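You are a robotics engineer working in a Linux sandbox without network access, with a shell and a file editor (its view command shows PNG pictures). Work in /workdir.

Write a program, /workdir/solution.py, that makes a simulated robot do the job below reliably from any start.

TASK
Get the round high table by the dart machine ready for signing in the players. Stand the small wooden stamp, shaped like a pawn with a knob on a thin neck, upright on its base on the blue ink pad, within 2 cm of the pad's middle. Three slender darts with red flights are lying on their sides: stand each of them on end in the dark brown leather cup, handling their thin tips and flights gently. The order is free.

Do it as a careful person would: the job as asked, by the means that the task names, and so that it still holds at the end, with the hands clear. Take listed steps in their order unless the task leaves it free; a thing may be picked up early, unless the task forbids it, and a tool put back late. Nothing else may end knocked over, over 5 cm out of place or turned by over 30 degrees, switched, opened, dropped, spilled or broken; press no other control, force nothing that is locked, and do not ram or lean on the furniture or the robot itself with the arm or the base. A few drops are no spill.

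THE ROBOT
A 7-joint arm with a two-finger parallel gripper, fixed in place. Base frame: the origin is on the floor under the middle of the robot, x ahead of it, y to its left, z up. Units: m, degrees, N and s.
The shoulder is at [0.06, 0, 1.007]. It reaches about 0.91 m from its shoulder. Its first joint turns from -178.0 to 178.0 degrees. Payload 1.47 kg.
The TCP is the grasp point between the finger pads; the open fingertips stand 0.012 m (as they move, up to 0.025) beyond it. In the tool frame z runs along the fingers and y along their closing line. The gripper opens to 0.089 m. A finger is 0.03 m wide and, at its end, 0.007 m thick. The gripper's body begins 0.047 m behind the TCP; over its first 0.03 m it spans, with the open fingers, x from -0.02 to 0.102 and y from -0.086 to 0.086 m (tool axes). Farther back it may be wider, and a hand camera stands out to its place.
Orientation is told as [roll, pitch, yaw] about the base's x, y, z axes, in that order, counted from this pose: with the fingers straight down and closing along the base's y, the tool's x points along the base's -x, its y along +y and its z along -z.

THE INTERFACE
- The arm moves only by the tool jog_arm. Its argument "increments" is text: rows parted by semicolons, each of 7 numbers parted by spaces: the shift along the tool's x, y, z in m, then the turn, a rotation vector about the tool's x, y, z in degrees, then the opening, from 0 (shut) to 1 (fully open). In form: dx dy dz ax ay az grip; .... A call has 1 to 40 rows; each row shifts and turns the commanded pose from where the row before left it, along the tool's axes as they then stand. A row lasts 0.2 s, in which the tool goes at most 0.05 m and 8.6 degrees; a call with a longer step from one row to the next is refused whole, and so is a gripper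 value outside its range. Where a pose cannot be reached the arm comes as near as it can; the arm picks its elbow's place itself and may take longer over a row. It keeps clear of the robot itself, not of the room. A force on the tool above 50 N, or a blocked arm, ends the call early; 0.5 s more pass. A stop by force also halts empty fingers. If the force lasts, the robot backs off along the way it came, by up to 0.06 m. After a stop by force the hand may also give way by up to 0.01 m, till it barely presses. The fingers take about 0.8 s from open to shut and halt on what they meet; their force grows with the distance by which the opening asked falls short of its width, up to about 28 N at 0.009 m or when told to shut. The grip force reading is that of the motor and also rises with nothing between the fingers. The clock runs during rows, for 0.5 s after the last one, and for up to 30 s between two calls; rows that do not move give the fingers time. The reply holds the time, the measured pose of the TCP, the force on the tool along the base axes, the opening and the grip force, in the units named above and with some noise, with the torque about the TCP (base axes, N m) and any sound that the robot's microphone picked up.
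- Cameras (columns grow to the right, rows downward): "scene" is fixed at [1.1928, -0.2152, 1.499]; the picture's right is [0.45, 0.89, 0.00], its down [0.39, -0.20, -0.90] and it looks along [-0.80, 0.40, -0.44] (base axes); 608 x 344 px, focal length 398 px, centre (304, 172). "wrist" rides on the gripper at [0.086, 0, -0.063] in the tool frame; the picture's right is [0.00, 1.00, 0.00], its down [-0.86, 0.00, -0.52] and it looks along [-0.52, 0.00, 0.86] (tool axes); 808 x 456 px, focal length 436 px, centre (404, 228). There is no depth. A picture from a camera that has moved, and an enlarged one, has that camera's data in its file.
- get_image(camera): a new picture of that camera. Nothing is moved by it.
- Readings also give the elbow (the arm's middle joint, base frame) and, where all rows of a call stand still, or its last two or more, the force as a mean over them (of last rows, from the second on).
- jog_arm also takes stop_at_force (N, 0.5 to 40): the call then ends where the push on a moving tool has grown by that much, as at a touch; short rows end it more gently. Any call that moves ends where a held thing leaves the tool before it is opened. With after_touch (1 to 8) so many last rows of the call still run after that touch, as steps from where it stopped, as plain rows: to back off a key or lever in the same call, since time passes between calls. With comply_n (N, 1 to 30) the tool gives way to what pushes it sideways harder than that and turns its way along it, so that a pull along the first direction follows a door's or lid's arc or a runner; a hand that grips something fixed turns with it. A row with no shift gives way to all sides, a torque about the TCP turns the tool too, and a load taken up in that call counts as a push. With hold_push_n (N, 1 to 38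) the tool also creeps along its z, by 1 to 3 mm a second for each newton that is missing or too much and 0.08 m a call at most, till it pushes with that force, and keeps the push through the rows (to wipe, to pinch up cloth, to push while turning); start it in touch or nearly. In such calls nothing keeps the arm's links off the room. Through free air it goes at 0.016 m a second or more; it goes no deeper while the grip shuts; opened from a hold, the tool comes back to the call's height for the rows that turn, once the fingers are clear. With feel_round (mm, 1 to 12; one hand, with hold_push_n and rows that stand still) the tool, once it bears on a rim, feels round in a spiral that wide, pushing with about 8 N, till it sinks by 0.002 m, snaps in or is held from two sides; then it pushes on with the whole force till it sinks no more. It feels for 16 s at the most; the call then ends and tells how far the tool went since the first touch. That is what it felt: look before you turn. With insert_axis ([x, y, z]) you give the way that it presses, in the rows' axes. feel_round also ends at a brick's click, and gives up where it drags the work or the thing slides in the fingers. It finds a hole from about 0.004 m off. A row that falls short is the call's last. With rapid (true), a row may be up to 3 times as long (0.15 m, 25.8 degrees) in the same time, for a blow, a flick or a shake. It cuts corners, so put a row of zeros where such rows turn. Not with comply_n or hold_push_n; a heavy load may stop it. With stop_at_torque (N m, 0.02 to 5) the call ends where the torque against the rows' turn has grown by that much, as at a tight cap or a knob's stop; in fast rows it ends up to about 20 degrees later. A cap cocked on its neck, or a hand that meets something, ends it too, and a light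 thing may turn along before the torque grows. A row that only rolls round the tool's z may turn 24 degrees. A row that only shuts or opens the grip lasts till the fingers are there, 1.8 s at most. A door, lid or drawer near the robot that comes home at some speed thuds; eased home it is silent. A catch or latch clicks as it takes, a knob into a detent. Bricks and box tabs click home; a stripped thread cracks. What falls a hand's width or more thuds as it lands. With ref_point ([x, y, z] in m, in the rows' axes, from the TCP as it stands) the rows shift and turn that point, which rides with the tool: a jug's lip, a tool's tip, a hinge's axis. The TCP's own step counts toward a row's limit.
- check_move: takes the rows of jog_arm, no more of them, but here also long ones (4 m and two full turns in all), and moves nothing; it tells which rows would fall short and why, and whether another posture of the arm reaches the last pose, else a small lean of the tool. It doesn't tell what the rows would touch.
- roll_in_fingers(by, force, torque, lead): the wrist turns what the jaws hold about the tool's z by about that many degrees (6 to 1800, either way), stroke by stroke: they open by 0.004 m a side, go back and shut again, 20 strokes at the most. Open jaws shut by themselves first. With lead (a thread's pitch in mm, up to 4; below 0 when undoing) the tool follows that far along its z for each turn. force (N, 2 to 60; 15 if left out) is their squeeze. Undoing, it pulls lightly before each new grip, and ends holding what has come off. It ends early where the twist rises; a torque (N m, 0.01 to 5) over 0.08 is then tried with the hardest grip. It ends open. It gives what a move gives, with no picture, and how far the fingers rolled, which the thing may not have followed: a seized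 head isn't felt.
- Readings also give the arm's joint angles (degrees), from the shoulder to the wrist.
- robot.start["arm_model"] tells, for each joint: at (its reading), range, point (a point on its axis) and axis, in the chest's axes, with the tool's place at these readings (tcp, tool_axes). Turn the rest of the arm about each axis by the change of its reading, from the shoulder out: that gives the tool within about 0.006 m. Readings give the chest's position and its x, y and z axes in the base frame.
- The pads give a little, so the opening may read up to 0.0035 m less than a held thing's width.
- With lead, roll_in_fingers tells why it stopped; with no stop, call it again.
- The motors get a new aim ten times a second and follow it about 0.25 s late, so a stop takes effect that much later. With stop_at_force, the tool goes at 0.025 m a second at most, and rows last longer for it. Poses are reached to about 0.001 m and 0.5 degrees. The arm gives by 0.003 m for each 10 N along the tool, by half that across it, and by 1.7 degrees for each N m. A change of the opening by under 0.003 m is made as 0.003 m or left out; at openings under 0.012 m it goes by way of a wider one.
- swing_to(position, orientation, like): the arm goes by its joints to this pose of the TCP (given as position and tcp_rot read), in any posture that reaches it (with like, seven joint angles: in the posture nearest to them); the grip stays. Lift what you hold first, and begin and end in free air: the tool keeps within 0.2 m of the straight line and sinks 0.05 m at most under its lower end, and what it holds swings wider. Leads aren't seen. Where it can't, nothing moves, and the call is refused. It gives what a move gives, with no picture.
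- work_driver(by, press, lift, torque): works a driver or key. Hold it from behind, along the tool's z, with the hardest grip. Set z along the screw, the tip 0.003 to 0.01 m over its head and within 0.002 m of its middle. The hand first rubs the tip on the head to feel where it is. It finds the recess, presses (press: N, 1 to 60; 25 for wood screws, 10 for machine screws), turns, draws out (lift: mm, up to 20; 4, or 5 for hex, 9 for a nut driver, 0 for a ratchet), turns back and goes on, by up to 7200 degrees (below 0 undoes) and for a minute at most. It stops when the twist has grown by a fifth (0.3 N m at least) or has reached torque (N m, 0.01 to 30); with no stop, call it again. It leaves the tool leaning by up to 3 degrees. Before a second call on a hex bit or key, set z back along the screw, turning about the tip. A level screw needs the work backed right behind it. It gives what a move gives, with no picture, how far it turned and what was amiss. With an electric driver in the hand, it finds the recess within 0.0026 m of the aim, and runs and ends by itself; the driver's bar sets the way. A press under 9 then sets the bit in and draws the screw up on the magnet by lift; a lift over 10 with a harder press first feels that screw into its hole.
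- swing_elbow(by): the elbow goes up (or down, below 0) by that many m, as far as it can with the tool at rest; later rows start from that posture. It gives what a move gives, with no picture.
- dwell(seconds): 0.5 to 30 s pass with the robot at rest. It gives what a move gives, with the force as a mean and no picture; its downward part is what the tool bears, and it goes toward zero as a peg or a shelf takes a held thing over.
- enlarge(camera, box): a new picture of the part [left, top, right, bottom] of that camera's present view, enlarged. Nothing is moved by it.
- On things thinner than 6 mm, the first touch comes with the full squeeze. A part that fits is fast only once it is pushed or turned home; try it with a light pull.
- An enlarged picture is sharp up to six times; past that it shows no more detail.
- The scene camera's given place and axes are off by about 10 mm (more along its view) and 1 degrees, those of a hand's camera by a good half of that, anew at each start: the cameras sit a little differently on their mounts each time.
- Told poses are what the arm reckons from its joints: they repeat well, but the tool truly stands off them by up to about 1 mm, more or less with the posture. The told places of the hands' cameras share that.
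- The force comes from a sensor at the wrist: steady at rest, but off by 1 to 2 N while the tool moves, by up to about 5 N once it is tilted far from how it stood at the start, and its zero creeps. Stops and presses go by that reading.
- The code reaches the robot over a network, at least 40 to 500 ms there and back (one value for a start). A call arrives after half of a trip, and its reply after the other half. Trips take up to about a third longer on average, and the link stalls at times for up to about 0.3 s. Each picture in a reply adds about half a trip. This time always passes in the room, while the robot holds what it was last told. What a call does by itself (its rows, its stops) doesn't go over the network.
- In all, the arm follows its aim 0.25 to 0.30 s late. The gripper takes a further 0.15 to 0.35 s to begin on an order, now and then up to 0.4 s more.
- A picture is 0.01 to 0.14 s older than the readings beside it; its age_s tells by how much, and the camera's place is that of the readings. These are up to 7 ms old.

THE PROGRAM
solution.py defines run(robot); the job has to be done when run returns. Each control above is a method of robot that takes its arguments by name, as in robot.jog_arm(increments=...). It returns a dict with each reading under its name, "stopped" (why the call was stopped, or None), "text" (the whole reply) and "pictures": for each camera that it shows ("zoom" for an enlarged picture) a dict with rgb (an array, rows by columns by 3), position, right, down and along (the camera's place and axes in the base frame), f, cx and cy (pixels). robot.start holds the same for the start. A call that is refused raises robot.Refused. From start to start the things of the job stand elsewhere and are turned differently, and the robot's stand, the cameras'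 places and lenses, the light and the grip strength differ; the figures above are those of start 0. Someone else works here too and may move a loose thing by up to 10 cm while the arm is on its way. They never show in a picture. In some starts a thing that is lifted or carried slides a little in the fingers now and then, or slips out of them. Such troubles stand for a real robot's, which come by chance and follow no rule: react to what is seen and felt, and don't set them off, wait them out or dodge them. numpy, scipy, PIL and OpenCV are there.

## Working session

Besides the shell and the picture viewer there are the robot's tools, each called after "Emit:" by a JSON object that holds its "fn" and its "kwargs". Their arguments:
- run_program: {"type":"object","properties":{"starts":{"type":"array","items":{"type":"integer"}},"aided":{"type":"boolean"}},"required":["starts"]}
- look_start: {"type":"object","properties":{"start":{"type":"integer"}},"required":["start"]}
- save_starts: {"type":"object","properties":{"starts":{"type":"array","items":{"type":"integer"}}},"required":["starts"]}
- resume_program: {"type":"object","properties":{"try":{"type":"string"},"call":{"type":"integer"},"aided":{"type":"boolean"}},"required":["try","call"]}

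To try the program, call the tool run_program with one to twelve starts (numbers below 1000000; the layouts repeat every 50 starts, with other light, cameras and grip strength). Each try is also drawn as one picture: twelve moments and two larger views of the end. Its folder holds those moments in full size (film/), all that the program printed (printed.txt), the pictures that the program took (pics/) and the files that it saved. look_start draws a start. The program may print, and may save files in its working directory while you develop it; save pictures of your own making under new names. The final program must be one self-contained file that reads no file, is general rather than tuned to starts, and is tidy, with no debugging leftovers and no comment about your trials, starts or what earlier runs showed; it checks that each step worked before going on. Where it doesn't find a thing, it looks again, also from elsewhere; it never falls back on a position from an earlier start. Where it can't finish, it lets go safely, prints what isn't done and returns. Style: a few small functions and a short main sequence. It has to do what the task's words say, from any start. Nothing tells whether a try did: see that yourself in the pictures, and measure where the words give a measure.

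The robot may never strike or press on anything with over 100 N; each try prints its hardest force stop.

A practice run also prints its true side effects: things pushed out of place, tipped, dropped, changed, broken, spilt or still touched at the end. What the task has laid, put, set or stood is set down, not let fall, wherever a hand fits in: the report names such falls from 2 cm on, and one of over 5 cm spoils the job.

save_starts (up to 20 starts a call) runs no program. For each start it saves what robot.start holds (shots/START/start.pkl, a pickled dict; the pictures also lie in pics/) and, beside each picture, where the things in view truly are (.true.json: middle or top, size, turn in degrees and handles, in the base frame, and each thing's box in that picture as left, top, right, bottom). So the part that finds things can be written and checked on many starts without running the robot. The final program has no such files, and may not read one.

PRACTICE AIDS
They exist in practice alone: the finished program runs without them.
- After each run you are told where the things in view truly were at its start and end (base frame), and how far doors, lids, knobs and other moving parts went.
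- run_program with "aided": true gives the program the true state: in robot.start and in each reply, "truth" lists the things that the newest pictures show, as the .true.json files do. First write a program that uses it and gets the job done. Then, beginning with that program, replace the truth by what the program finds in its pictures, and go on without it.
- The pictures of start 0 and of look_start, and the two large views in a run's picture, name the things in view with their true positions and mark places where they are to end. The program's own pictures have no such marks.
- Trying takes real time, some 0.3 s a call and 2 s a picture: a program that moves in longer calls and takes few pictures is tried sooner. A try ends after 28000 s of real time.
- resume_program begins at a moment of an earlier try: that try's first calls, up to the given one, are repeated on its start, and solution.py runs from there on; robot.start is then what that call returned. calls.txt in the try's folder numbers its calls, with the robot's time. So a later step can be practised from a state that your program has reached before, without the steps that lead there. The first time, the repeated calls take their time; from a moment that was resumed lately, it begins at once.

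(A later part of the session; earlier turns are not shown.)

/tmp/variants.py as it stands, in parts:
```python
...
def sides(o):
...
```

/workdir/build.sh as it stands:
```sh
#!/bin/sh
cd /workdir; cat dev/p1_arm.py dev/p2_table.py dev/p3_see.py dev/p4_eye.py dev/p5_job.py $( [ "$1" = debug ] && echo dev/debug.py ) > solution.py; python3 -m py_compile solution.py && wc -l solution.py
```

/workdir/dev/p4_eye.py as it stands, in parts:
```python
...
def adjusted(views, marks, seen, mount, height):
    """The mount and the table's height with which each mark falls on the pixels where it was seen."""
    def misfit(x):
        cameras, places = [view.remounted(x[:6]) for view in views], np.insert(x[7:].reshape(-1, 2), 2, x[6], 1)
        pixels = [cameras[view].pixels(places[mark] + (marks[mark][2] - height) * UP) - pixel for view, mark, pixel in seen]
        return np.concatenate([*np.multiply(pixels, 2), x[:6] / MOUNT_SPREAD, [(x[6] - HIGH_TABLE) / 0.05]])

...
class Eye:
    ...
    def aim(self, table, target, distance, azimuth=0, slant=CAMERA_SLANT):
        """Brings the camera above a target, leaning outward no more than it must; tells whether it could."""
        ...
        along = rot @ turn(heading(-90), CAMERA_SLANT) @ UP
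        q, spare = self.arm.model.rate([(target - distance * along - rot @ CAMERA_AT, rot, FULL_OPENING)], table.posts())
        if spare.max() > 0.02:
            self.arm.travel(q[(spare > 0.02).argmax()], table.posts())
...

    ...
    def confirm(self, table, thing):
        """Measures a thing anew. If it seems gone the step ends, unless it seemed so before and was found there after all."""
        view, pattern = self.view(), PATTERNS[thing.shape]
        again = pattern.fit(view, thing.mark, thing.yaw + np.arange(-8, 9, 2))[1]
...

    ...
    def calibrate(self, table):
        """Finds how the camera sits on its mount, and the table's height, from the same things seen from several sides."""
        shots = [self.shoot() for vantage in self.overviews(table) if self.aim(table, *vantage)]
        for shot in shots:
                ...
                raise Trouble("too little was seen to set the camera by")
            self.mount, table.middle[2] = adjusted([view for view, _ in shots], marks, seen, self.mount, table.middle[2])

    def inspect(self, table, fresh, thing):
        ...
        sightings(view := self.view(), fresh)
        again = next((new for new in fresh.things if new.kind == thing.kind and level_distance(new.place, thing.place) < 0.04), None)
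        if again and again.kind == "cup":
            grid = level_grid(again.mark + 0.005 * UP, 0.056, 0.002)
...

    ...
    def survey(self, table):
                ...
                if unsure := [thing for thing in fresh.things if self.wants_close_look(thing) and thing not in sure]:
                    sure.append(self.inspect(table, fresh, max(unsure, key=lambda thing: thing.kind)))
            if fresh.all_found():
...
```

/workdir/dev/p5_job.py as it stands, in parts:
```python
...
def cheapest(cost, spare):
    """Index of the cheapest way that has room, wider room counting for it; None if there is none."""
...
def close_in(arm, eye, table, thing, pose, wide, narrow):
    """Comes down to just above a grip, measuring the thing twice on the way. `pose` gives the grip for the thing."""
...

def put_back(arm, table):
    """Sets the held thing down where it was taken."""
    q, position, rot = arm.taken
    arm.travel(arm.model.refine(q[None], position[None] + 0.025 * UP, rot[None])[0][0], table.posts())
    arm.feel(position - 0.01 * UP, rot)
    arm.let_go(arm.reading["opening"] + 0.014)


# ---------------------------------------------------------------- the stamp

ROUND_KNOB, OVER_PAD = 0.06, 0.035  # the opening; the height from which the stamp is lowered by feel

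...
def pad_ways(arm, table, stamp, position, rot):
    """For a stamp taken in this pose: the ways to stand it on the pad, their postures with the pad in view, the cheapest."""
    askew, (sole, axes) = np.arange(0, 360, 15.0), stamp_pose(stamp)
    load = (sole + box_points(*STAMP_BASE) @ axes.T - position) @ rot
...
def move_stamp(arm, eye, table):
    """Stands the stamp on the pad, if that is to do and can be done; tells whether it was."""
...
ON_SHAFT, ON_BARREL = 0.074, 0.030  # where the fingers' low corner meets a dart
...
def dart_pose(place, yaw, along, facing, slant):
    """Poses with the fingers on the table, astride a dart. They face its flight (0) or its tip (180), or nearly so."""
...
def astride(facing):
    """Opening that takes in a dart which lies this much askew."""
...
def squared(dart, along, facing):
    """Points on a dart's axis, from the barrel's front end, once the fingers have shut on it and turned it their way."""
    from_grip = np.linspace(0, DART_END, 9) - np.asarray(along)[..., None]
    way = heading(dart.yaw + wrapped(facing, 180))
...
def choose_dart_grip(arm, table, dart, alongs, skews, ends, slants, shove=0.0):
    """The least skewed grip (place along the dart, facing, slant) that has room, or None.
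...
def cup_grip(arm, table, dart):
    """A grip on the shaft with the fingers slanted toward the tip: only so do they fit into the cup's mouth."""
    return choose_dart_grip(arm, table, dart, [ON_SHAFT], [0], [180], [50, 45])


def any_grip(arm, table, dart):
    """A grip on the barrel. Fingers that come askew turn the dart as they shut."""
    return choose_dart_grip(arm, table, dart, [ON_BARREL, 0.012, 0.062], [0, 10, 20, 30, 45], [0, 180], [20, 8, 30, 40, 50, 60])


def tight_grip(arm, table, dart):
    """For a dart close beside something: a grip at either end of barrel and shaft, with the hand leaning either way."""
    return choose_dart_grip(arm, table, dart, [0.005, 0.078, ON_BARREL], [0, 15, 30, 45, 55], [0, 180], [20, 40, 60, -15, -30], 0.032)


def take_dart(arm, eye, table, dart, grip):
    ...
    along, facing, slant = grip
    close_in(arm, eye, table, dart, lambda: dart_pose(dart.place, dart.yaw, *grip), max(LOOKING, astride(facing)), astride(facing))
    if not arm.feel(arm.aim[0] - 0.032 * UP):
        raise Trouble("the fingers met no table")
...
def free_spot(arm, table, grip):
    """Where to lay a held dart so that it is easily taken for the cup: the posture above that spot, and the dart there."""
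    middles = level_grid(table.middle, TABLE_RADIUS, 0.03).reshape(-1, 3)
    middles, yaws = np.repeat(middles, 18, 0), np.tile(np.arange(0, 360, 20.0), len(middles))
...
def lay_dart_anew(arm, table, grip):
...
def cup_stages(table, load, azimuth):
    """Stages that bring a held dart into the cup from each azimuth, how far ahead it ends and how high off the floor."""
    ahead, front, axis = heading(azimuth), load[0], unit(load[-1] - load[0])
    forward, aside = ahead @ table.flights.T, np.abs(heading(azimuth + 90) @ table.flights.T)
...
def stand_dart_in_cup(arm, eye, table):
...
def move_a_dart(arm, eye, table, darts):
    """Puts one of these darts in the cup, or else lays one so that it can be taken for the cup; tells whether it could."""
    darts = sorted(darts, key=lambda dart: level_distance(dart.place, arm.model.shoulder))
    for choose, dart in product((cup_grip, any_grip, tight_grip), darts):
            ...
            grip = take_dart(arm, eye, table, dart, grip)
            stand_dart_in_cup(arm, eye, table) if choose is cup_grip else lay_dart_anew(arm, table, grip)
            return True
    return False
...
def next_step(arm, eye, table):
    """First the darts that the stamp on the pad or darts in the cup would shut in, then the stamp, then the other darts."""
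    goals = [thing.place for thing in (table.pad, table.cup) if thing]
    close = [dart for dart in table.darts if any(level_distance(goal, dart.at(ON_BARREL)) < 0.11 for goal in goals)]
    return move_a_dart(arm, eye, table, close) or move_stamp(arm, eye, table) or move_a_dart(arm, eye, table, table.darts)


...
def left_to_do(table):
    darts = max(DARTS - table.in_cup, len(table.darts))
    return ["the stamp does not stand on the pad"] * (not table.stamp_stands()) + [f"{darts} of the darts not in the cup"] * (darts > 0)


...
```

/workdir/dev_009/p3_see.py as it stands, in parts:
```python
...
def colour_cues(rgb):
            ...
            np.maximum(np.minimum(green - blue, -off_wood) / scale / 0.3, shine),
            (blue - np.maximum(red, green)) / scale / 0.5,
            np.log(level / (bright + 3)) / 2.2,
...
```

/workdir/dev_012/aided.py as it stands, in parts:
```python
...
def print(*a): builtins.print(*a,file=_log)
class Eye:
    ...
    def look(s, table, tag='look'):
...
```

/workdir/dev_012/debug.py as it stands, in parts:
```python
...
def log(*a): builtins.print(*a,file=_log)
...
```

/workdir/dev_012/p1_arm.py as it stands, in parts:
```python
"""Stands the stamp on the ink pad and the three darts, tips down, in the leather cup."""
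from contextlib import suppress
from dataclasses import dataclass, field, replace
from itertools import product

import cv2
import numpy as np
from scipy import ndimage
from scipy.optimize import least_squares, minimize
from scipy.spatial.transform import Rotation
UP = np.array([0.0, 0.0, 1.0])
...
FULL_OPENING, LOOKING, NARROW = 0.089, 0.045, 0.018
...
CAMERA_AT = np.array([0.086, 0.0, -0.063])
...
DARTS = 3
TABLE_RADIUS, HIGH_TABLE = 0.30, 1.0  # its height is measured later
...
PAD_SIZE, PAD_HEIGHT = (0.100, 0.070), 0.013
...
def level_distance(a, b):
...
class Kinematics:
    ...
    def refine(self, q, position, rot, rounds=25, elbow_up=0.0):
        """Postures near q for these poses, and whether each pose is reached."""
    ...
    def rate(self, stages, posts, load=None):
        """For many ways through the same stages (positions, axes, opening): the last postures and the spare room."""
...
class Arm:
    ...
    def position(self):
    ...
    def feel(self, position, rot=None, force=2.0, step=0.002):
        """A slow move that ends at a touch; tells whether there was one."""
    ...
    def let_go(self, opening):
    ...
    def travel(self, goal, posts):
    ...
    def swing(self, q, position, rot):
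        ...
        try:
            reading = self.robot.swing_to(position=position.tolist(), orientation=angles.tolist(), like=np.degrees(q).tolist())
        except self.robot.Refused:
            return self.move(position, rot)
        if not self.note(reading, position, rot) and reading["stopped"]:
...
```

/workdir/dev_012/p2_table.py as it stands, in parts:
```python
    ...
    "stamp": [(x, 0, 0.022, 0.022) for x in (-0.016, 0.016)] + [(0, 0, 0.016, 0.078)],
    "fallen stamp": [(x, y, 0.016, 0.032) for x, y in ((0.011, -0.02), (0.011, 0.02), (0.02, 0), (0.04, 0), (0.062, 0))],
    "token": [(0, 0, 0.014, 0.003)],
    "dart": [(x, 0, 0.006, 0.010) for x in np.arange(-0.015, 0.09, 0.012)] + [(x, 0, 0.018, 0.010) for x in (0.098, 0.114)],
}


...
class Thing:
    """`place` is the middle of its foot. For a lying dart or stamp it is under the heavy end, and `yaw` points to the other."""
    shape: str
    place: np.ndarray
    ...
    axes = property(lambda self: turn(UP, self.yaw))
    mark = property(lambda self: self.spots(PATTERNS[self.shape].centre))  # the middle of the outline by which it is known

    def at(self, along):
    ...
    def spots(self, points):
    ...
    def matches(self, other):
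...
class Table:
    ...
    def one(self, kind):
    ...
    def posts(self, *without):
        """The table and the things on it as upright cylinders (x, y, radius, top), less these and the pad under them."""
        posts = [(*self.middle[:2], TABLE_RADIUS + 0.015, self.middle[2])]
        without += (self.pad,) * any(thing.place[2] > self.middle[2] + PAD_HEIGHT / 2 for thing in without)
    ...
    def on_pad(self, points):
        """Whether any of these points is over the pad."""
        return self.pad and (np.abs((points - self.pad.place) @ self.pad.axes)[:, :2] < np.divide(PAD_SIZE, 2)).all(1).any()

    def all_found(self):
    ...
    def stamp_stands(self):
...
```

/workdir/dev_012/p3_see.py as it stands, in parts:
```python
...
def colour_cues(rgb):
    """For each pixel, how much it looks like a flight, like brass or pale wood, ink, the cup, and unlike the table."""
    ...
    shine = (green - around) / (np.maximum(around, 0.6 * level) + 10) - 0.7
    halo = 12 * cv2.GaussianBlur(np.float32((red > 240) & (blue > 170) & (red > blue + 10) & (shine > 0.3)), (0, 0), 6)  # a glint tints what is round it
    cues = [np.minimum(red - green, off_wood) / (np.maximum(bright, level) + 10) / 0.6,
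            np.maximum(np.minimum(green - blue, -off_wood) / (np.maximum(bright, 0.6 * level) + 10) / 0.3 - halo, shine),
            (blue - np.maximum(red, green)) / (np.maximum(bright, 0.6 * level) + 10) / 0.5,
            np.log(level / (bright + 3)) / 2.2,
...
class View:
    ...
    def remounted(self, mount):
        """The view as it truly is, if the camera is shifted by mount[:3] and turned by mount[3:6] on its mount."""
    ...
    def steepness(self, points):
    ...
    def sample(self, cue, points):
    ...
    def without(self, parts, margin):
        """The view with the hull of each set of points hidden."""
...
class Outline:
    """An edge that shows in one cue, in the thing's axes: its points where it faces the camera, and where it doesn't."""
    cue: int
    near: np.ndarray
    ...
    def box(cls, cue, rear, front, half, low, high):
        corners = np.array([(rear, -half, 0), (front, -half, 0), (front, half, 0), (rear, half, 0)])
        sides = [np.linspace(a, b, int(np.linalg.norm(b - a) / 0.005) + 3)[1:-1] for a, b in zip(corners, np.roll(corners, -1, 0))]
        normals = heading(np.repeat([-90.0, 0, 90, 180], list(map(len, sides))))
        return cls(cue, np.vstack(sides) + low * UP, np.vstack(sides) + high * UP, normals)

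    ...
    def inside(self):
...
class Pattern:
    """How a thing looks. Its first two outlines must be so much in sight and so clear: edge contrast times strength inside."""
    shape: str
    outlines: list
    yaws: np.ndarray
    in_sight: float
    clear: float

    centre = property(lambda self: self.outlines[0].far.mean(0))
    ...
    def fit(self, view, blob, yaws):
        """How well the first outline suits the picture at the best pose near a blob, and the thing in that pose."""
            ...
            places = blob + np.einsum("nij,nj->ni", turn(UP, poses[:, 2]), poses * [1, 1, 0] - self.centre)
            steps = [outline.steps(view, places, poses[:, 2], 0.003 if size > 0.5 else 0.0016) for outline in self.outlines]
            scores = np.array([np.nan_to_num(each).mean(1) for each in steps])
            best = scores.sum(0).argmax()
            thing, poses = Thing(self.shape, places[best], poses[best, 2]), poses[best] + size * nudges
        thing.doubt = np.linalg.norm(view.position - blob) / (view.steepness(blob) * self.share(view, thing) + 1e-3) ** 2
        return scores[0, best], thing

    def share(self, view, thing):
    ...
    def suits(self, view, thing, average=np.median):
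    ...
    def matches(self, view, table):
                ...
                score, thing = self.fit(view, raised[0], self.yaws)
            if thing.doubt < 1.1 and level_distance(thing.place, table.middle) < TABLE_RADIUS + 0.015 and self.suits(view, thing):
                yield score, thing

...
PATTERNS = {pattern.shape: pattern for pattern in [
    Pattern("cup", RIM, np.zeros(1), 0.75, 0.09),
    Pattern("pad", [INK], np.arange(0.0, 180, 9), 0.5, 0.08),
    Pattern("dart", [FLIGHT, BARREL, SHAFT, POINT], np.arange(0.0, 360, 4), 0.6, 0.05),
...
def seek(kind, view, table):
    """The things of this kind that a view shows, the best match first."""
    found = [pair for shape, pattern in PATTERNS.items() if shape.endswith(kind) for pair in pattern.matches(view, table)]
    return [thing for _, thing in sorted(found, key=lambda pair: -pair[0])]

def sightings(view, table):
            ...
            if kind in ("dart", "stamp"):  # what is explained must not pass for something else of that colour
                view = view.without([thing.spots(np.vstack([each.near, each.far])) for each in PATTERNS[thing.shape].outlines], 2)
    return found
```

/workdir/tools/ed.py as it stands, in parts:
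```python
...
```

```bash
cd /workdir && python3 - <<'E'
import sys; sys.path.insert(0,'tools')
from ed import *
sub(A,'from scipy.optimize import least_squares, minimize','from scipy.optimize import least_squares')
sub(A,'''"""Stands the stamp on the ink pad and the three darts, tips down, in the leather cup."""
''','''"""Stands the stamp on the ink pad and the three darts, tips down, in the leather cup.

The hand's camera looks the table over before every step. A step stands the stamp on the pad, stands one dart in the
cup, or lays a dart so that it can be taken for the cup. A step that goes wrong is begun anew after another look.
"""
''')
sub(A,'''            reading = self.robot.swing_to(position=position.tolist(), orientation=angles.tolist(), like=np.degrees(q).tolist())
''','''            reading = self.robot.swing_to(position=position.tolist(), orientation=angles.tolist(),
                                          like=np.degrees(q).tolist())
''')
sub(T,'''    "fallen stamp": [(x, y, 0.016, 0.032) for x, y in ((0.011, -0.02), (0.011, 0.02), (0.02, 0), (0.04, 0), (0.062, 0))],
''','''    "fallen stamp": [(0.011, y, 0.016, 0.032) for y in (-0.02, 0.02)]
                    + [(x, 0, 0.016, 0.032) for x in (0.02, 0.04, 0.062)],
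''')
sub(T,'''    "dart": [(x, 0, 0.006, 0.010) for x in np.arange(-0.015, 0.09, 0.012)] + [(x, 0, 0.018, 0.010) for x in (0.098, 0.114)],
''','''    "dart": [(x, 0, 0.006, 0.010) for x in np.arange(-0.015, 0.09, 0.012)]
            + [(x, 0, 0.018, 0.010) for x in (0.098, 0.114)],
''')
sub(T,'''    """`place` is the middle of its foot. For a lying dart or stamp it is under the heavy end, and `yaw` points to the other."""
''','''    """`place` is the middle of its foot; for a thing that lies it is at the heavy end, and `yaw` points from there."""
''')
sub(T,'''    mark = property(lambda self: self.spots(PATTERNS[self.shape].centre))  # the middle of the outline by which it is known
''','''    mark = property(lambda self: self.spots(PATTERNS[self.shape].centre))  # the middle of its first outline
''')
sub(T,'''        """The table and the things on it as upright cylinders (x, y, radius, top), less these and the pad under them."""
''','''        """The table and its things as upright cylinders (x, y, radius, top), less these and the pad under them."""
''')
sub(T,'''        return self.pad and (np.abs((points - self.pad.place) @ self.pad.axes)[:, :2] < np.divide(PAD_SIZE, 2)).all(1).any()
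''','''        pad = self.pad
        return pad and (np.abs((points - pad.place) @ pad.axes)[:, :2] < np.divide(PAD_SIZE, 2)).all(1).any()
''')
sub(V,'''    halo = 12 * cv2.GaussianBlur(np.float32((red > 240) & (blue > 170) & (red > blue + 10) & (shine > 0.3)), (0, 0), 6)  # a glint tints what is round it
''','''    glint = (red > 240) & (blue > 170) & (red > blue + 10) & (shine > 0.3)
    halo = 12 * cv2.GaussianBlur(np.float32(glint), (0, 0), 6)  # a glint tints what is round it
    scale = np.maximum(bright, 0.6 * level) + 10
''')
sub(V,'''np.maximum(np.minimum(green - blue, -off_wood) / (np.maximum(bright, 0.6 * level) + 10) / 0.3 - halo, shine),''','''np.maximum(np.minimum(green - blue, -off_wood) / scale / 0.3 - halo, shine),''')
sub(V,'''(blue - np.maximum(red, green)) / (np.maximum(bright, 0.6 * level) + 10) / 0.5,''','''(blue - np.maximum(red, green)) / scale / 0.5,''')
sub(V,'''    """An edge that shows in one cue, in the thing's axes: its points where it faces the camera, and where it doesn't."""
''','''    """An edge that shows in one cue, in the thing's axes: its points where it faces the camera, and where not."""
''')
sub(V,'''        sides = [np.linspace(a, b, int(np.linalg.norm(b - a) / 0.005) + 3)[1:-1] for a, b in zip(corners, np.roll(corners, -1, 0))]
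''','''        sides = [np.linspace(a, b, int(np.linalg.norm(b - a) / 0.005) + 3)[1:-1]
                 for a, b in zip(corners, np.roll(corners, -1, 0))]
''')
sub(V,'''    """How a thing looks. Its first two outlines must be so much in sight and so clear: edge contrast times strength inside."""
    shape: str
    outlines: list
    yaws: np.ndarray
    in_sight: float
    clear: float
''','''    """How a thing looks. It is known by its first two outlines; any others help to place it."""
    shape: str
    outlines: list
    yaws: np.ndarray
    in_sight: float  # least share of an outline that is not hidden
    clear: float  # least product of the contrast at the edge and the cue's strength inside
''')
sub(V,'''            steps = [outline.steps(view, places, poses[:, 2], 0.003 if size > 0.5 else 0.0016) for outline in self.outlines]
''','''            width = 0.003 if size > 0.5 else 0.0016
            steps = [outline.steps(view, places, poses[:, 2], width) for outline in self.outlines]
''')
sub(V,'''        thing.doubt = np.linalg.norm(view.position - blob) / (view.steepness(blob) * self.share(view, thing) + 1e-3) ** 2
''','''        plainness = view.steepness(blob) * self.share(view, thing) + 1e-3
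        thing.doubt = np.linalg.norm(view.position - blob) / plainness ** 2
''')
sub(V,'''            if thing.doubt < 1.1 and level_distance(thing.place, table.middle) < TABLE_RADIUS + 0.015 and self.suits(view, thing):
''','''            on_table = level_distance(thing.place, table.middle) < TABLE_RADIUS + 0.015
            if on_table and thing.doubt < 1.1 and self.suits(view, thing):
''')
sub(V,'''    found = [pair for shape, pattern in PATTERNS.items() if shape.endswith(kind) for pair in pattern.matches(view, table)]
''','''    patterns = [pattern for pattern in PATTERNS.values() if pattern.shape.endswith(kind)]
    found = [pair for pattern in patterns for pair in pattern.matches(view, table)]
''')
sub(V,'''                view = view.without([thing.spots(np.vstack([each.near, each.far])) for each in PATTERNS[thing.shape].outlines], 2)
''','''                outlines = PATTERNS[thing.shape].outlines
                view = view.without([thing.spots(np.vstack([each.near, each.far])) for each in outlines], 2)
''')
sub(Y,'''        cameras, places = [view.remounted(x[:6]) for view in views], np.insert(x[7:].reshape(-1, 2), 2, x[6], 1)
        pixels = [cameras[view].pixels(places[mark] + (marks[mark][2] - height) * UP) - pixel for view, mark, pixel in seen]
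''','''        cameras = [view.remounted(x[:6]) for view in views]
        places = np.column_stack([x[7:].reshape(-1, 2), np.array(marks)[:, 2] - height + x[6]])
        pixels = [cameras[view].pixels(places[mark]) - pixel for view, mark, pixel in seen]
''')
sub(Y,'''        q, spare = self.arm.model.rate([(target - distance * along - rot @ CAMERA_AT, rot, FULL_OPENING)], table.posts())
''','''        position = target - distance * along - rot @ CAMERA_AT
        q, spare = self.arm.model.rate([(position, rot, FULL_OPENING)], table.posts())
''')
sub(Y,'''        """Measures a thing anew. If it seems gone the step ends, unless it seemed so before and was found there after all."""
''','''        """Measures a thing anew. If it seems gone the step ends, unless a close look has since found it there."""
''')
sub(Y,'''        """Finds how the camera sits on its mount, and the table's height, from the same things seen from several sides."""
''','''        """Finds how the camera sits on its mount, and the table's height, from things seen from several sides."""
''')
sub(Y,'''            self.mount, table.middle[2] = adjusted([view for view, _ in shots], marks, seen, self.mount, table.middle[2])
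''','''            told = [view for view, _ in shots]
            self.mount, table.middle[2] = adjusted(told, marks, seen, self.mount, table.middle[2])
''')
sub(Y,'''        again = next((new for new in fresh.things if new.kind == thing.kind and level_distance(new.place, thing.place) < 0.04), None)
''','''        nearby = (new for new in fresh.things if level_distance(new.place, thing.place) < 0.04)
        again = next((new for new in nearby if new.kind == thing.kind), None)
''')
sub(Y,'max(unsure, key=lambda thing: thing.kind)','unsure[-1]')
sub(J,'''    """For a stamp taken in this pose: the ways to stand it on the pad, their postures with the pad in view, the cheapest."""
''','''    """For a stamp taken in this pose: places above the pad, postures there with the pad in view, the best one."""
''')
sub(J,'''    """Points on a dart's axis, from the barrel's front end, once the fingers have shut on it and turned it their way."""
''','''    """Points on a dart's axis, from the barrel's front end on, once shut fingers have turned it their way."""
''')
sub(J,'''    return choose_dart_grip(arm, table, dart, [ON_SHAFT], [0], [180], [50, 45])
''','''    return choose_dart_grip(arm, table, dart, alongs=[ON_SHAFT], skews=[0], ends=[180], slants=[50, 45])
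''')
sub(J,'''    return choose_dart_grip(arm, table, dart, [ON_BARREL, 0.012, 0.062], [0, 10, 20, 30, 45], [0, 180], [20, 8, 30, 40, 50, 60])
''','''    return choose_dart_grip(arm, table, dart, alongs=[ON_BARREL, 0.012, 0.062], skews=[0, 10, 20, 30, 45],
                            ends=[0, 180], slants=[20, 8, 30, 40, 50, 60])
''')
sub(J,'''    return choose_dart_grip(arm, table, dart, [0.005, 0.078, ON_BARREL], [0, 15, 30, 45, 55], [0, 180], [20, 40, 60, -15, -30], 0.032)
''','''    return choose_dart_grip(arm, table, dart, alongs=[0.005, 0.078, ON_BARREL], skews=[0, 15, 30, 45, 55],
                            ends=[0, 180], slants=[20, 40, 60, -15, -30], shove=0.032)
''')
sub(J,'''    close_in(arm, eye, table, dart, lambda: dart_pose(dart.place, dart.yaw, *grip), max(LOOKING, astride(facing)), astride(facing))
''','''    opening = astride(facing)
    close_in(arm, eye, table, dart, lambda: dart_pose(dart.place, dart.yaw, *grip), max(LOOKING, opening), opening)
''')
sub(J,'''    """Where to lay a held dart so that it is easily taken for the cup: the posture above that spot, and the dart there."""
''','''    """Where to lay a held dart so that it is easily taken for the cup: the posture above it, and the dart there."""
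''')
sub(J,'''    """Stages that bring a held dart into the cup from each azimuth, how far ahead it ends and how high off the floor."""
''','''    """Stages that bring a held dart into the cup from each azimuth, how far in it ends, how far off the bottom."""
''')
sub(J,'''    """Puts one of these darts in the cup, or else lays one so that it can be taken for the cup; tells whether it could."""
''','''    """Puts one of these darts in the cup, or else lays one so that it can be; tells whether it could do either."""
''')
sub(J,'''            stand_dart_in_cup(arm, eye, table) if choose is cup_grip else lay_dart_anew(arm, table, grip)
''','''            if choose is cup_grip:
                stand_dart_in_cup(arm, eye, table)
            else:
                lay_dart_anew(arm, table, grip)
''')
sub(J,'''    """First the darts that the stamp on the pad or darts in the cup would shut in, then the stamp, then the other darts."""
''','''    """First the darts that a full pad or cup would shut in, then the stamp, then the other darts."""
''')
sub(J,'''    return move_a_dart(arm, eye, table, close) or move_stamp(arm, eye, table) or move_a_dart(arm, eye, table, table.darts)
''','''    return (move_a_dart(arm, eye, table, close) or move_stamp(arm, eye, table)
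            or move_a_dart(arm, eye, table, table.darts))
''')
sub(J,'''    darts = max(DARTS - table.in_cup, len(table.darts))
    return ["the stamp does not stand on the pad"] * (not table.stamp_stands()) + [f"{darts} of the darts not in the cup"] * (darts > 0)
''','''    left = [] if table.stamp_stands() else ["the stamp was not seen to stand on the pad"]
    if darts := max(DARTS - table.in_cup, len(table.darts)):
        left.append(f"{darts} of the darts not seen to go into the cup")
    return left
''')
E
./build.sh debug; awk 'length>120{print FILENAME":"FNR": "$0}' dev/p[1-5]_*.py; sed -n '/^def get_clear/,$p' dev/p5_job.py
```

```text
1182 solution.py
def get_clear(arm, table):
    """Ends a step that went wrong with nothing in the hand, and the hand clear of the table."""
    with suppress(Trouble):
        if arm.load is not None:
            put_back(arm, table)
    with suppress(Trouble):
        arm.glide(arm.aim[0] + 0.05 * UP + 0.02 * inward(arm, arm.position))


def left_to_do(table):
    left = [] if table.stamp_stands() else ["the stamp was not seen to stand on the pad"]
    if darts := max(DARTS - table.in_cup, len(table.darts)):
        left.append(f"{darts} of the darts not seen to go into the cup")
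    return left


def run(robot):
    arm = Arm(robot)
    eye, table = Eye(arm), Table(find_table(map(View.of, robot.start["pictures"].values()), HIGH_TABLE))
    idle = 0
    for _ in range(MOST_STEPS):
        try:
            if not eye.mount.any():
                eye.calibrate(table)
            eye.survey(table)
            if not left_to_do(table):
                break
            idle = 0 if next_step(arm, eye, table) else idle + 1
            if idle == 2:
                break
        except (Trouble, robot.Refused) as trouble:
            print(f"Starting the step anew: {trouble}.")
            get_clear(arm, table)
    print("Not done: " + "; ".join(left_to_do(table)) if left_to_do(table) else "Done.")
```

```bash
cd /workdir && python3 - <<'E'
import sys; sys.path.insert(0,'tools')
from ed import *
between(J,'def put_back(arm, table):','# ---------------------------------------------------------------- the stamp','''def put_back(arm, table):
    """Sets the held thing down where it was taken or, if there is no way there, on what is under it."""
    q, position, rot = arm.taken
    with suppress(Trouble):
        arm.travel(arm.model.refine(q[None], position[None] + 0.025 * UP, rot[None])[0][0], table.posts())
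    if arm.load is not None:
        arm.feel(np.append(arm.aim[0][:2], position[2] - 0.01))
        arm.let_go(arm.reading["opening"] + 0.014)


''')
sub(J,'''    with suppress(Trouble):
        if arm.load is not None:
            put_back(arm, table)
    with suppress(Trouble):
''','''    with suppress(Trouble, arm.robot.Refused):
        if arm.load is not None:
            put_back(arm, table)
    with suppress(Trouble, arm.robot.Refused):
''')
E
./build.sh debug; cat tools/t_reg.py | head -40; (STEP=9 timeout 500 python3 tools/t_reg.py 2>&1 | tail -25)
```

```text
1184 solution.py
from cases import *
from collections import defaultdict
from multiprocessing import Pool
S=build(['p1_arm','p2_table','p3_see'])
STEP=int(os.environ.get('STEP',1)); KEEP=set(open('/workdir/tools/keep.txt').read().split())
def one(run):
    out=[]
    for run,n,e,p,v,tr,mid in views(S,[run],lambda r,n,e:n%STEP==0 or r[6:].replace('_start','/')+':'+str(n) in KEEP):
        T=S.Table(mid,[S.replace(t,doubt=0.01) for k,t in tr if k=='pad'])
        if not T.things:
            L=entries(run); T.things=[S.replace(t,doubt=0.01) for x in L for k,t in truth(S,x['reading']['truth']) if k=='pad'][:1]
        load=e['load'] is not None
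        kinds=['cup','pad','dart','stamp','token'] if not load else ['pad'] if len(e['load'])>9 else ['cup']
        seen=S.sightings(v,T) if not load else S.seek(kinds[0],v,T)[:1]
        c=lambda t:t.mark
        name=run[6:].replace('_start','/')+':'+str(n)
        for s in seen:
            ts=[t for k,t in tr if k==s.kind]; err=min([1000*S.level_distance(c(t),c(s)) for t in ts]+[999])
            out.append(('seen',s.shape,name,err,s.doubt,e['pic']))
        for k,t in tr:
            if k not in kinds: continue
            P=S.PATTERNS[t.shape]; sh=P.share(v,t); st=v.steepness(c(t)); d=np.linalg.norm(v.position-c(t))/(st*sh+1e-3)**2
            if sh>0.9 and d<0.9 and st>0.6 and not any(s.kind==k and S.level_distance(c(s),c(t))<0.012 for s in seen): out.append(('miss',k,name,0,d,e['pic']))
    return out
if __name__=='__main__':
    runs=sorted(r for a in (sys.argv[1:] or ['00[789]','0[1-9]']) for r in glob.glob('runs/'+a+'*'))
    R=sum(Pool(2).map(one,runs,1),[]); pickle.dump(R,open('/tmp/reg.pkl','wb'))
    for k in S.PATTERNS:
        E=np.array([r[3] for r in R if r[:2]==('seen',k)])
        print(k,len(E),np.percentile(E,[50,90,99]).round(1) if len(E) else '','BAD',' '.join('%s(%.0f,%.2f)'%r[2:5] for r in R if r[:2]==('seen',k) and r[3]>7)[:700],'MISS',' '.join('%s(%.2f)'%(r[2],r[4]) for r in R if r[:2]==('miss',k))[:600])
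cup 156 [1.6 2.8 8.8] BAD 10/50:43(8,0.43) 10/53:39(9,0.45) 10/53:54(9,0.45) 10/53:64(9,0.45) 10/53:70(9,0.45) 10/53:135(9,0.45) 12/66:27(10,0.25) MISS 09/2:65(0.44) 10/50:38(0.73) 10/62:25(0.37) 11/53:108(0.26) 11/53:117(0.43) 11/53:126(0.26) 11/53:135(0.45)
pad 196 [1.5 2.7 5.6] BAD 07/32:24(8,0.66) MISS 10/53:18(0.22) 10/53:30(0.22) 10/53:36(0.22)
dart 348 [1.4 3.1 7.2] BAD 09/14:23(15,0.41) 10/55:18(18,0.17) 10/62:37(8,0.57) 12/77:18(10,0.88) MISS 07/32:16(0.88) 08/8:1(0.45) 10/55:18(0.17) 10/59:22(0.45) 10/59:41(0.45) 10/67:17(0.62) 10/81:63(0.31)
stamp 167 [ 1.5  4.  62.1] BAD 08/8:1(133,0.40) 10/50:51(15,0.90) 10/50:71(15,0.97) 10/50:86(15,0.98) 10/50:103(26,0.90) 10/53:171(9,0.45) 10/53:243(9,0.45) 10/67:3(9,0.43) 12/72:27(406,0.53) MISS 10/50:43(0.64) 11/53:90(0.78)
fallen stamp 24 [ 1.8  2.5 20.1] BAD 07/10:23(20,0.68) 07/10:32(20,0.74) MISS 
token 125 [  1.6 240.4 999. ] BAD 07/10:5(398,0.47) 09/14:49(999,0.64) 10/55:5(999,0.70) 10/55:12(999,0.69) 10/55:19(999,0.70) 10/55:33(999,0.69) 10/55:41(999,0.70) 10/55:47(999,0.69) 10/55:53(999,0.70) 10/55:71(999,0.70) 10/55:89(999,0.70) 10/55:103(999,0.70) 10/81:0(999,0.74) MISS 07/1:1(0.54) 07/1:3(0.54) 07/1:8(0.55) 07/1:13(0.52) 07/1:16(0.54) 07/1:17(0.54) 08/11:1(0.55) 10/51:1(0.58) 10/51:2(0.65) 10/51:3(0.69) 10/51:6(0.55) 10/51:13(0.55) 10/51:17(0.53) 10/51:18(0.44) 12/54:27(0.63) 12/75:36(0.59) 12/75:72(0.19)
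```

```bash
cd /workdir && python3 tools/show.py 12/66:27 10/53:39 11/53:108 12/72:27; awk '/pic 26 /,/^TAKE/' runs/012_start66/log.txt | cut -c1-160
```

```text
   pic 26 call 90
    seen pad[0.610 0.408 166 d0.28]e1.8 pad[0.610 0.408 166 d0.28]e1.7
    seen stamp[0.611 0.408 46 d0.25]e0.4 stamp[0.611 0.408 46 d0.25]e0.3
    seen token[0.692 0.472 -0 d0.34]e0.5
      91 swi t169.0 [0.5454, 0.1011, 1.2298] F[0.2, -0.1, -0.1] o0.0883 q[12, -17, 0, 103, 0, 62, 0]  err [-0.1 -1.4  1. ]
   pic 27 call 92
    seen cup[0.578 0.108 -2 d0.25]e10.2!!
    seen dart[0.571 0.187 239 d0.36]e0.7 dart[0.676 0.305 228 d0.41]e0.6
TABLE ['pad', 'dart', 'dart', 'dart', 'token', 'stamp', 'cup'] in_cup 0 flights 146 stands True cpu 48
TAKE DART [0.571 0.187 0.987] 239 [1.2e-02 3.0e+01 4.0e+01]
```

View /workdir/view/m.png

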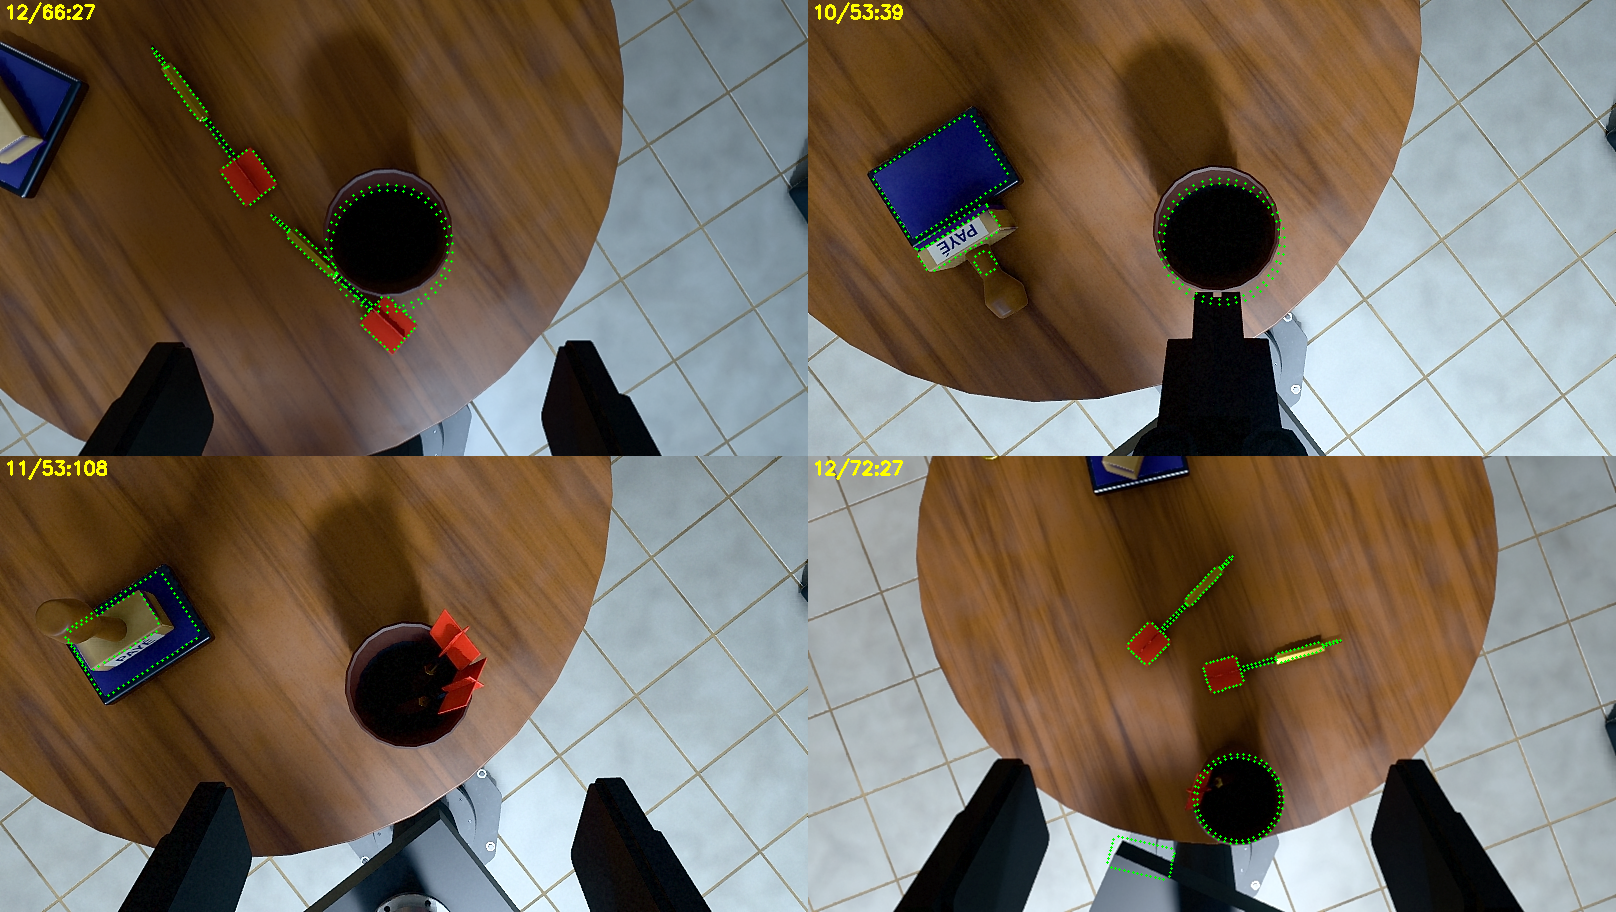

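```bash
cd /workdir && cat tools/cases.py; cat > tools/t_cup.py <<'E'
from cases import *
from multiprocessing import Pool
S=build(['p1_arm','p2_table','p3_see'])
def one(run):
    out=[]
    def want(r,n,e):
        return any('cup' in t['name'] for t in e['reading'].get('truth') or [])
    for run,n,e,p,v,tr,mid in views(S,[run],want):
        t=[t for k,t in tr if k=='cup'][0]; P=S.PATTERNS['cup']
        d=np.linalg.norm(v.position-t.mark); st=v.steepness(t.mark); 
        if np.abs(v.pixels(t.mark)-v.middle).max()>420: continue
        out.append(dict(run=run,n=n,d=d,st=st,sh=P.share(v,t),load=e['load'] is not None,px=v.pixels(t.mark),pic=e['pic']))
    return out
if __name__=='__main__':
    runs=sorted(r for a in ['00[789]','0[1-9]'] for r in glob.glob('runs/'+a+'*'))
    R=sum(Pool(2).map(one,runs,1),[]); pickle.dump(R,open('/tmp/cups.pkl','wb')); print(len(R))
E
time timeout 570 python3 tools/t_cup.py
```

```text
import sys,time; sys.path.insert(0,'/workdir/tools')
from data import *
import glob,pickle,warnings; warnings.simplefilter('ignore')
M=pickle.load(open('/workdir/tools/truemounts.pkl','rb'))
def views(S,runs=None,pre=None):
    for run in runs or sorted(glob.glob('runs/00[789]*')+glob.glob('runs/0[1-9]*')):
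        if not os.path.exists(run+'/log.pkl'): continue
        L=entries(run)
        if not L or L[0]['reading'].get('truth') is None: continue
        mount=M[run][0] if run in M else L[-1]['mount']
        mid=L[-1].get('middle'); mid=middle(S,run) if mid is None else mid*[1,1,0]+[0,0,0.987]
        for n,e in enumerate(L):
            if 'pic' not in e or (pre and not pre(run,n,e)): continue
            p=pic(e['pic']); v=S.View.of(p).remounted(mount); pos,r=tool(S,e['arm'])
            fingers=[pos+np.vstack([h,h-[0,0,0.02]])@r.T for h in np.split(S.finger_points(e['arm']['opening']),2)]
            yield run,n,e,p,v.without(fingers,12),truth(S,e['reading']['truth']),mid
1443
real	0m55.886s
user	1m39.163s
sys	0m4.395s
```

```bash
cd /workdir && cat > tools/v_cup.py <<'E'
from cases import *
R=pickle.load(open('/tmp/cups.pkl','rb'))
best={}
for r in R:
    if r['d']<0.27 and r['st']>0.9 and not r['load'] and r['sh']>0.99: best.setdefault(r['run'],r)
ims=[];names=[]
for run,r in best.items():
    im=cv2.imread(r['pic']+'.png'); x,y=map(int,r['px']); im=cv2.copyMakeBorder(im,90,90,90,90,0)[y:y+180,x:x+180]
    ims.append(im); names.append(run[6:].replace('_start','/')+':'+str(r['n']))
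print(len(ims)); montage(ims,'view/m.png',9,1.0,names)
E
python3 tools/v_cup.py
```

```text
43
```

View /workdir/view/m.png

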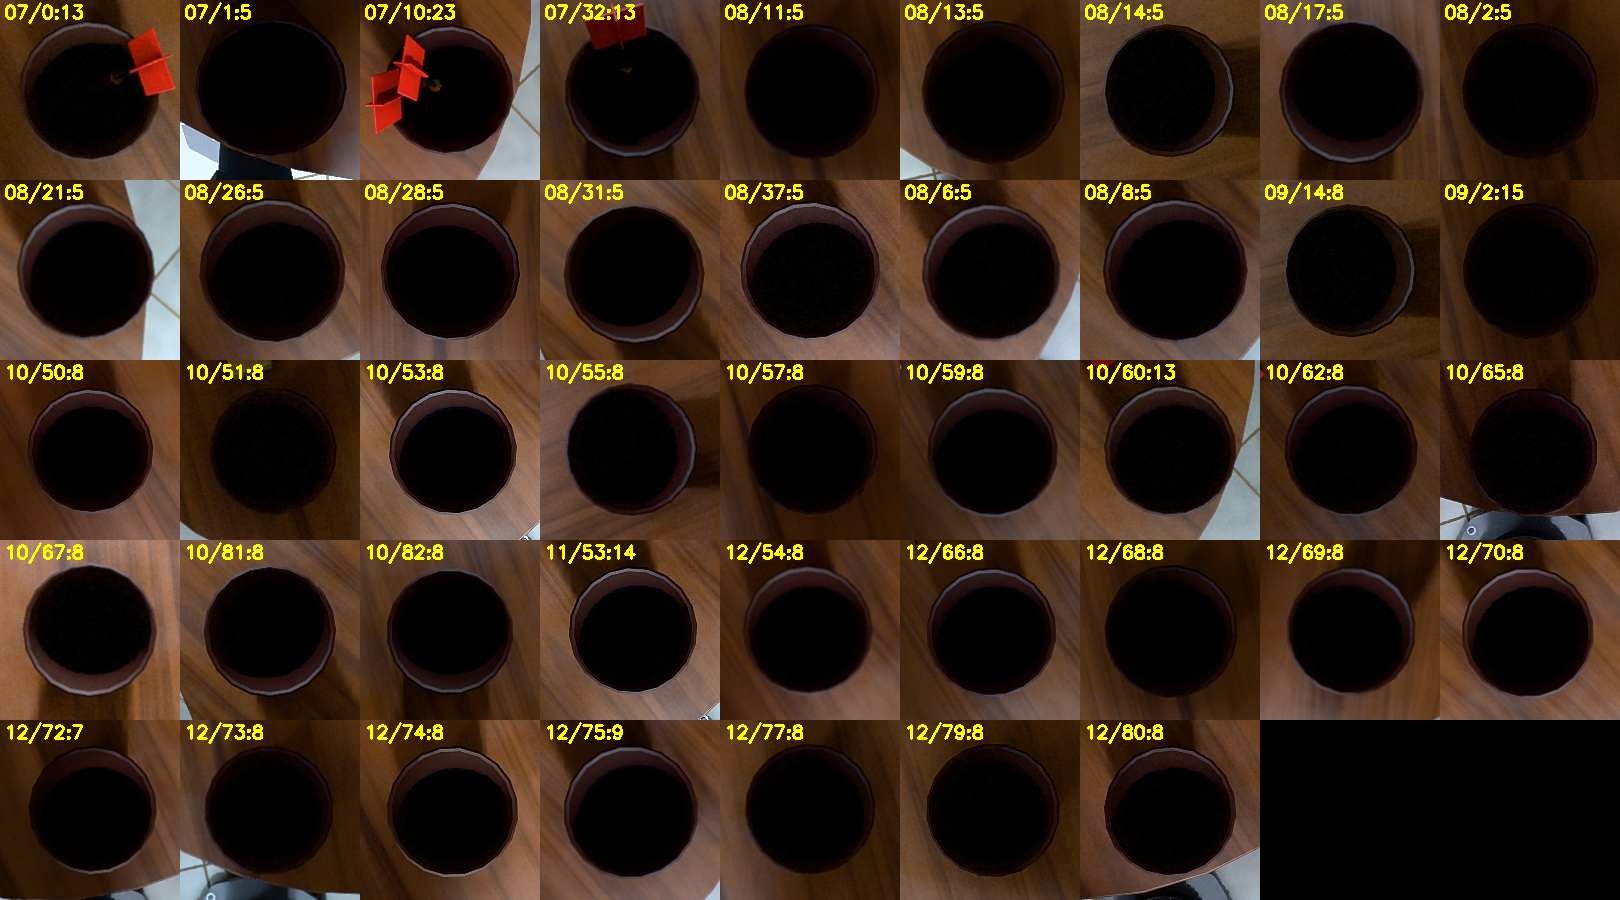

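```bash
cd /workdir && cat > tools/t_cup2.py <<'E'
from cases import *
from multiprocessing import Pool
S=build(['p1_arm','p2_table','p3_see'])
C=pickle.load(open('/tmp/cups.pkl','rb')); STEP=int(os.environ.get('STEP',1))
W={(r['run'],r['n']):r for i,r in enumerate(C) if (r['d']<0.3 and r['st']>0.85) or i%3==0}
def one(run):
    out=[]
    for run,n,e,p,v,tr,mid in views(S,[run],lambda r,n,e:(r,n) in W):
        t=[t for k,t in tr if k=='cup'][0]; P=S.PATTERNS['cup']; r=dict(W[run,n]); r['name']=run[6:].replace('_start','/')+':'+str(n)
        r['doubt']=r['d']/(r['st']*r['sh']+1e-3)**2
        if r['load']:
            a=P.fit(v,t.mark,np.zeros(1))[1]; s=[a] if a.matches(t) and P.suits(v,a,np.mean) else []
        else: s=S.seek('cup',v,S.Table(mid,[]))
        r['err']=1000*S.level_distance(s[0].place,t.place) if s else None; r['extra']=len(s)-1
        if s:
            r['q']=min(np.nanmedian(o.steps(v,s[0].place[None],np.zeros(1)))*np.nanmean(v.sample(o.cue,s[0].spots(o.inside()))) for o in P.outlines[:2])
        out.append(r)
    return out
if __name__=='__main__':
    R=sum(Pool(2).map(one,sorted({k[0] for k in W}),1),[])
    for nm,f in (('close',lambda r:not r['load'] and r['d']<0.3 and r['st']>0.85),('far',lambda r:not r['load'] and not(r['d']<0.3 and r['st']>0.85)),('load',lambda r:r['load'])):
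        G=[r for r in R if f(r)]; E=np.array([r['err'] for r in G if r['err'] is not None]); Q=np.array([r['q'] for r in G if r['err'] is not None])
        print(nm,len(G),len(E),np.percentile(E,[50,90,99]).round(1),'q',np.percentile(Q,[1,5,50]).round(2),'extra',sum(r['extra']>0 for r in G))
        print('   BAD',' '.join('%s(%.0f,%.2f)'%(r['name'],r['err'],r['doubt']) for r in G if (r['err'] or 0)>4.5)[:900])
        print('   MISS',' '.join('%s(%.2f)'%(r['name'],r['doubt']) for r in G if r['err'] is None and r['sh']>0.85 and r['doubt']<0.9 and r['st']>0.6)[:900])
E
time timeout 570 python3 tools/t_cup2.py
```

```text
close 407 340 [1.3 3.5 9.1] q [0.11 0.19 0.34] extra 0
   BAD 10/50:43(8,0.33) 10/53:39(9,0.40) 10/53:54(9,0.42) 10/53:64(9,0.40) 10/53:70(9,0.42) 10/53:85(9,0.40) 10/53:135(9,0.40) 10/53:155(9,0.34) 10/53:167(8,0.40) 10/53:183(9,0.34) 10/53:201(9,0.31) 10/53:219(10,0.34) 10/62:21(7,0.37) 11/53:8(8,0.40) 12/66:27(10,0.25)
   MISS 10/53:120(0.26) 10/53:250(0.26) 11/53:84(0.26) 11/53:89(0.26) 11/53:95(0.26) 11/53:108(0.26) 11/53:113(0.26) 11/53:126(0.26) 11/53:132(0.26) 11/53:157(0.26)
far 294 98 [1.7 2.6 3.3] q [0.24 0.3  0.43] extra 0
   BAD 10/67:21(5,0.91)
   MISS 10/50:38(0.73) 10/53:182(0.30)
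load 67 66 [1.3 3.  4.5] q [0.06 0.1  0.3 ] extra 0
   BAD 10/55:88(5,0.32)
   MISS 
real	0m29.885s
user	0m56.733s
sys	0m1.069s
```

```bash
cd /workdir && python3 - <<'E'
import sys; sys.path.insert(0,'tools')
from ed import *
sub(V,'''    cues = [np.minimum(red - green''','''    ink, dark = (blue - np.maximum(red, green)) / scale / 0.5, np.log(level / (bright + 3)) / 2.2
    dull = np.minimum(1 - (green - blue) / (0.25 * bright + 4), 3 * dark) - 3 * ink.clip(0)  # like leather in the light
    cues = [np.minimum(red - green''')
sub(V,'''            (blue - np.maximum(red, green)) / scale / 0.5,
            np.log(level / (bright + 3)) / 2.2,
''','''            ink,
            np.maximum(dark, dull),
''')
E
time timeout 570 python3 tools/t_cup2.py; cat > tools/v_cup2.py <<'E'
from cases import *
S=build(['p1_arm','p2_table','p3_see'])
R=pickle.load(open('/tmp/cups.pkl','rb'))
best={}
for r in R:
    if r['d']<0.27 and r['st']>0.9 and not r['load'] and r['sh']>0.99: best.setdefault(r['run'],r)
ims=[];names=[]
for run,r in best.items():
    c=S.colour_cues(pic(r['pic'])['rgb'])[S.DARK]; im=cv2.cvtColor((255*np.nan_to_num(c)).astype(np.uint8),cv2.COLOR_GRAY2BGR)
    x,y=map(int,r['px']); im=cv2.copyMakeBorder(im,90,90,90,90,0)[y:y+180,x:x+180]
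    ims.append(im); names.append(run[6:].replace('_start','/')+':'+str(r['n']))
montage(ims,'view/m.png',9,1.0,names)
E
python3 tools/v_cup2.py
```

```text
close 407 357 [1.  2.5 4.2] q [0.13 0.18 0.33] extra 0
   BAD 10/50:128(11,0.50)
   MISS 
far 294 97 [2.2 4.  4.9] q [0.14 0.15 0.32] extra 0
   BAD 10/55:41(5,0.47) 10/57:0(5,0.38) 10/65:5(5,0.42)
   MISS 10/50:38(0.73) 10/65:20(0.42) 10/65:43(0.42)
load 67 66 [1.8 3.9 5.2] q [0.12 0.14 0.26] extra 0
   BAD 09/2:67(6,0.43) 10/55:88(5,0.32) 12/66:50(5,0.44) 12/69:39(5,0.33) 12/69:53(5,0.32) 12/74:52(5,0.41)
   MISS 
real	0m30.372s
user	0m57.497s
sys	0m1.462s
```

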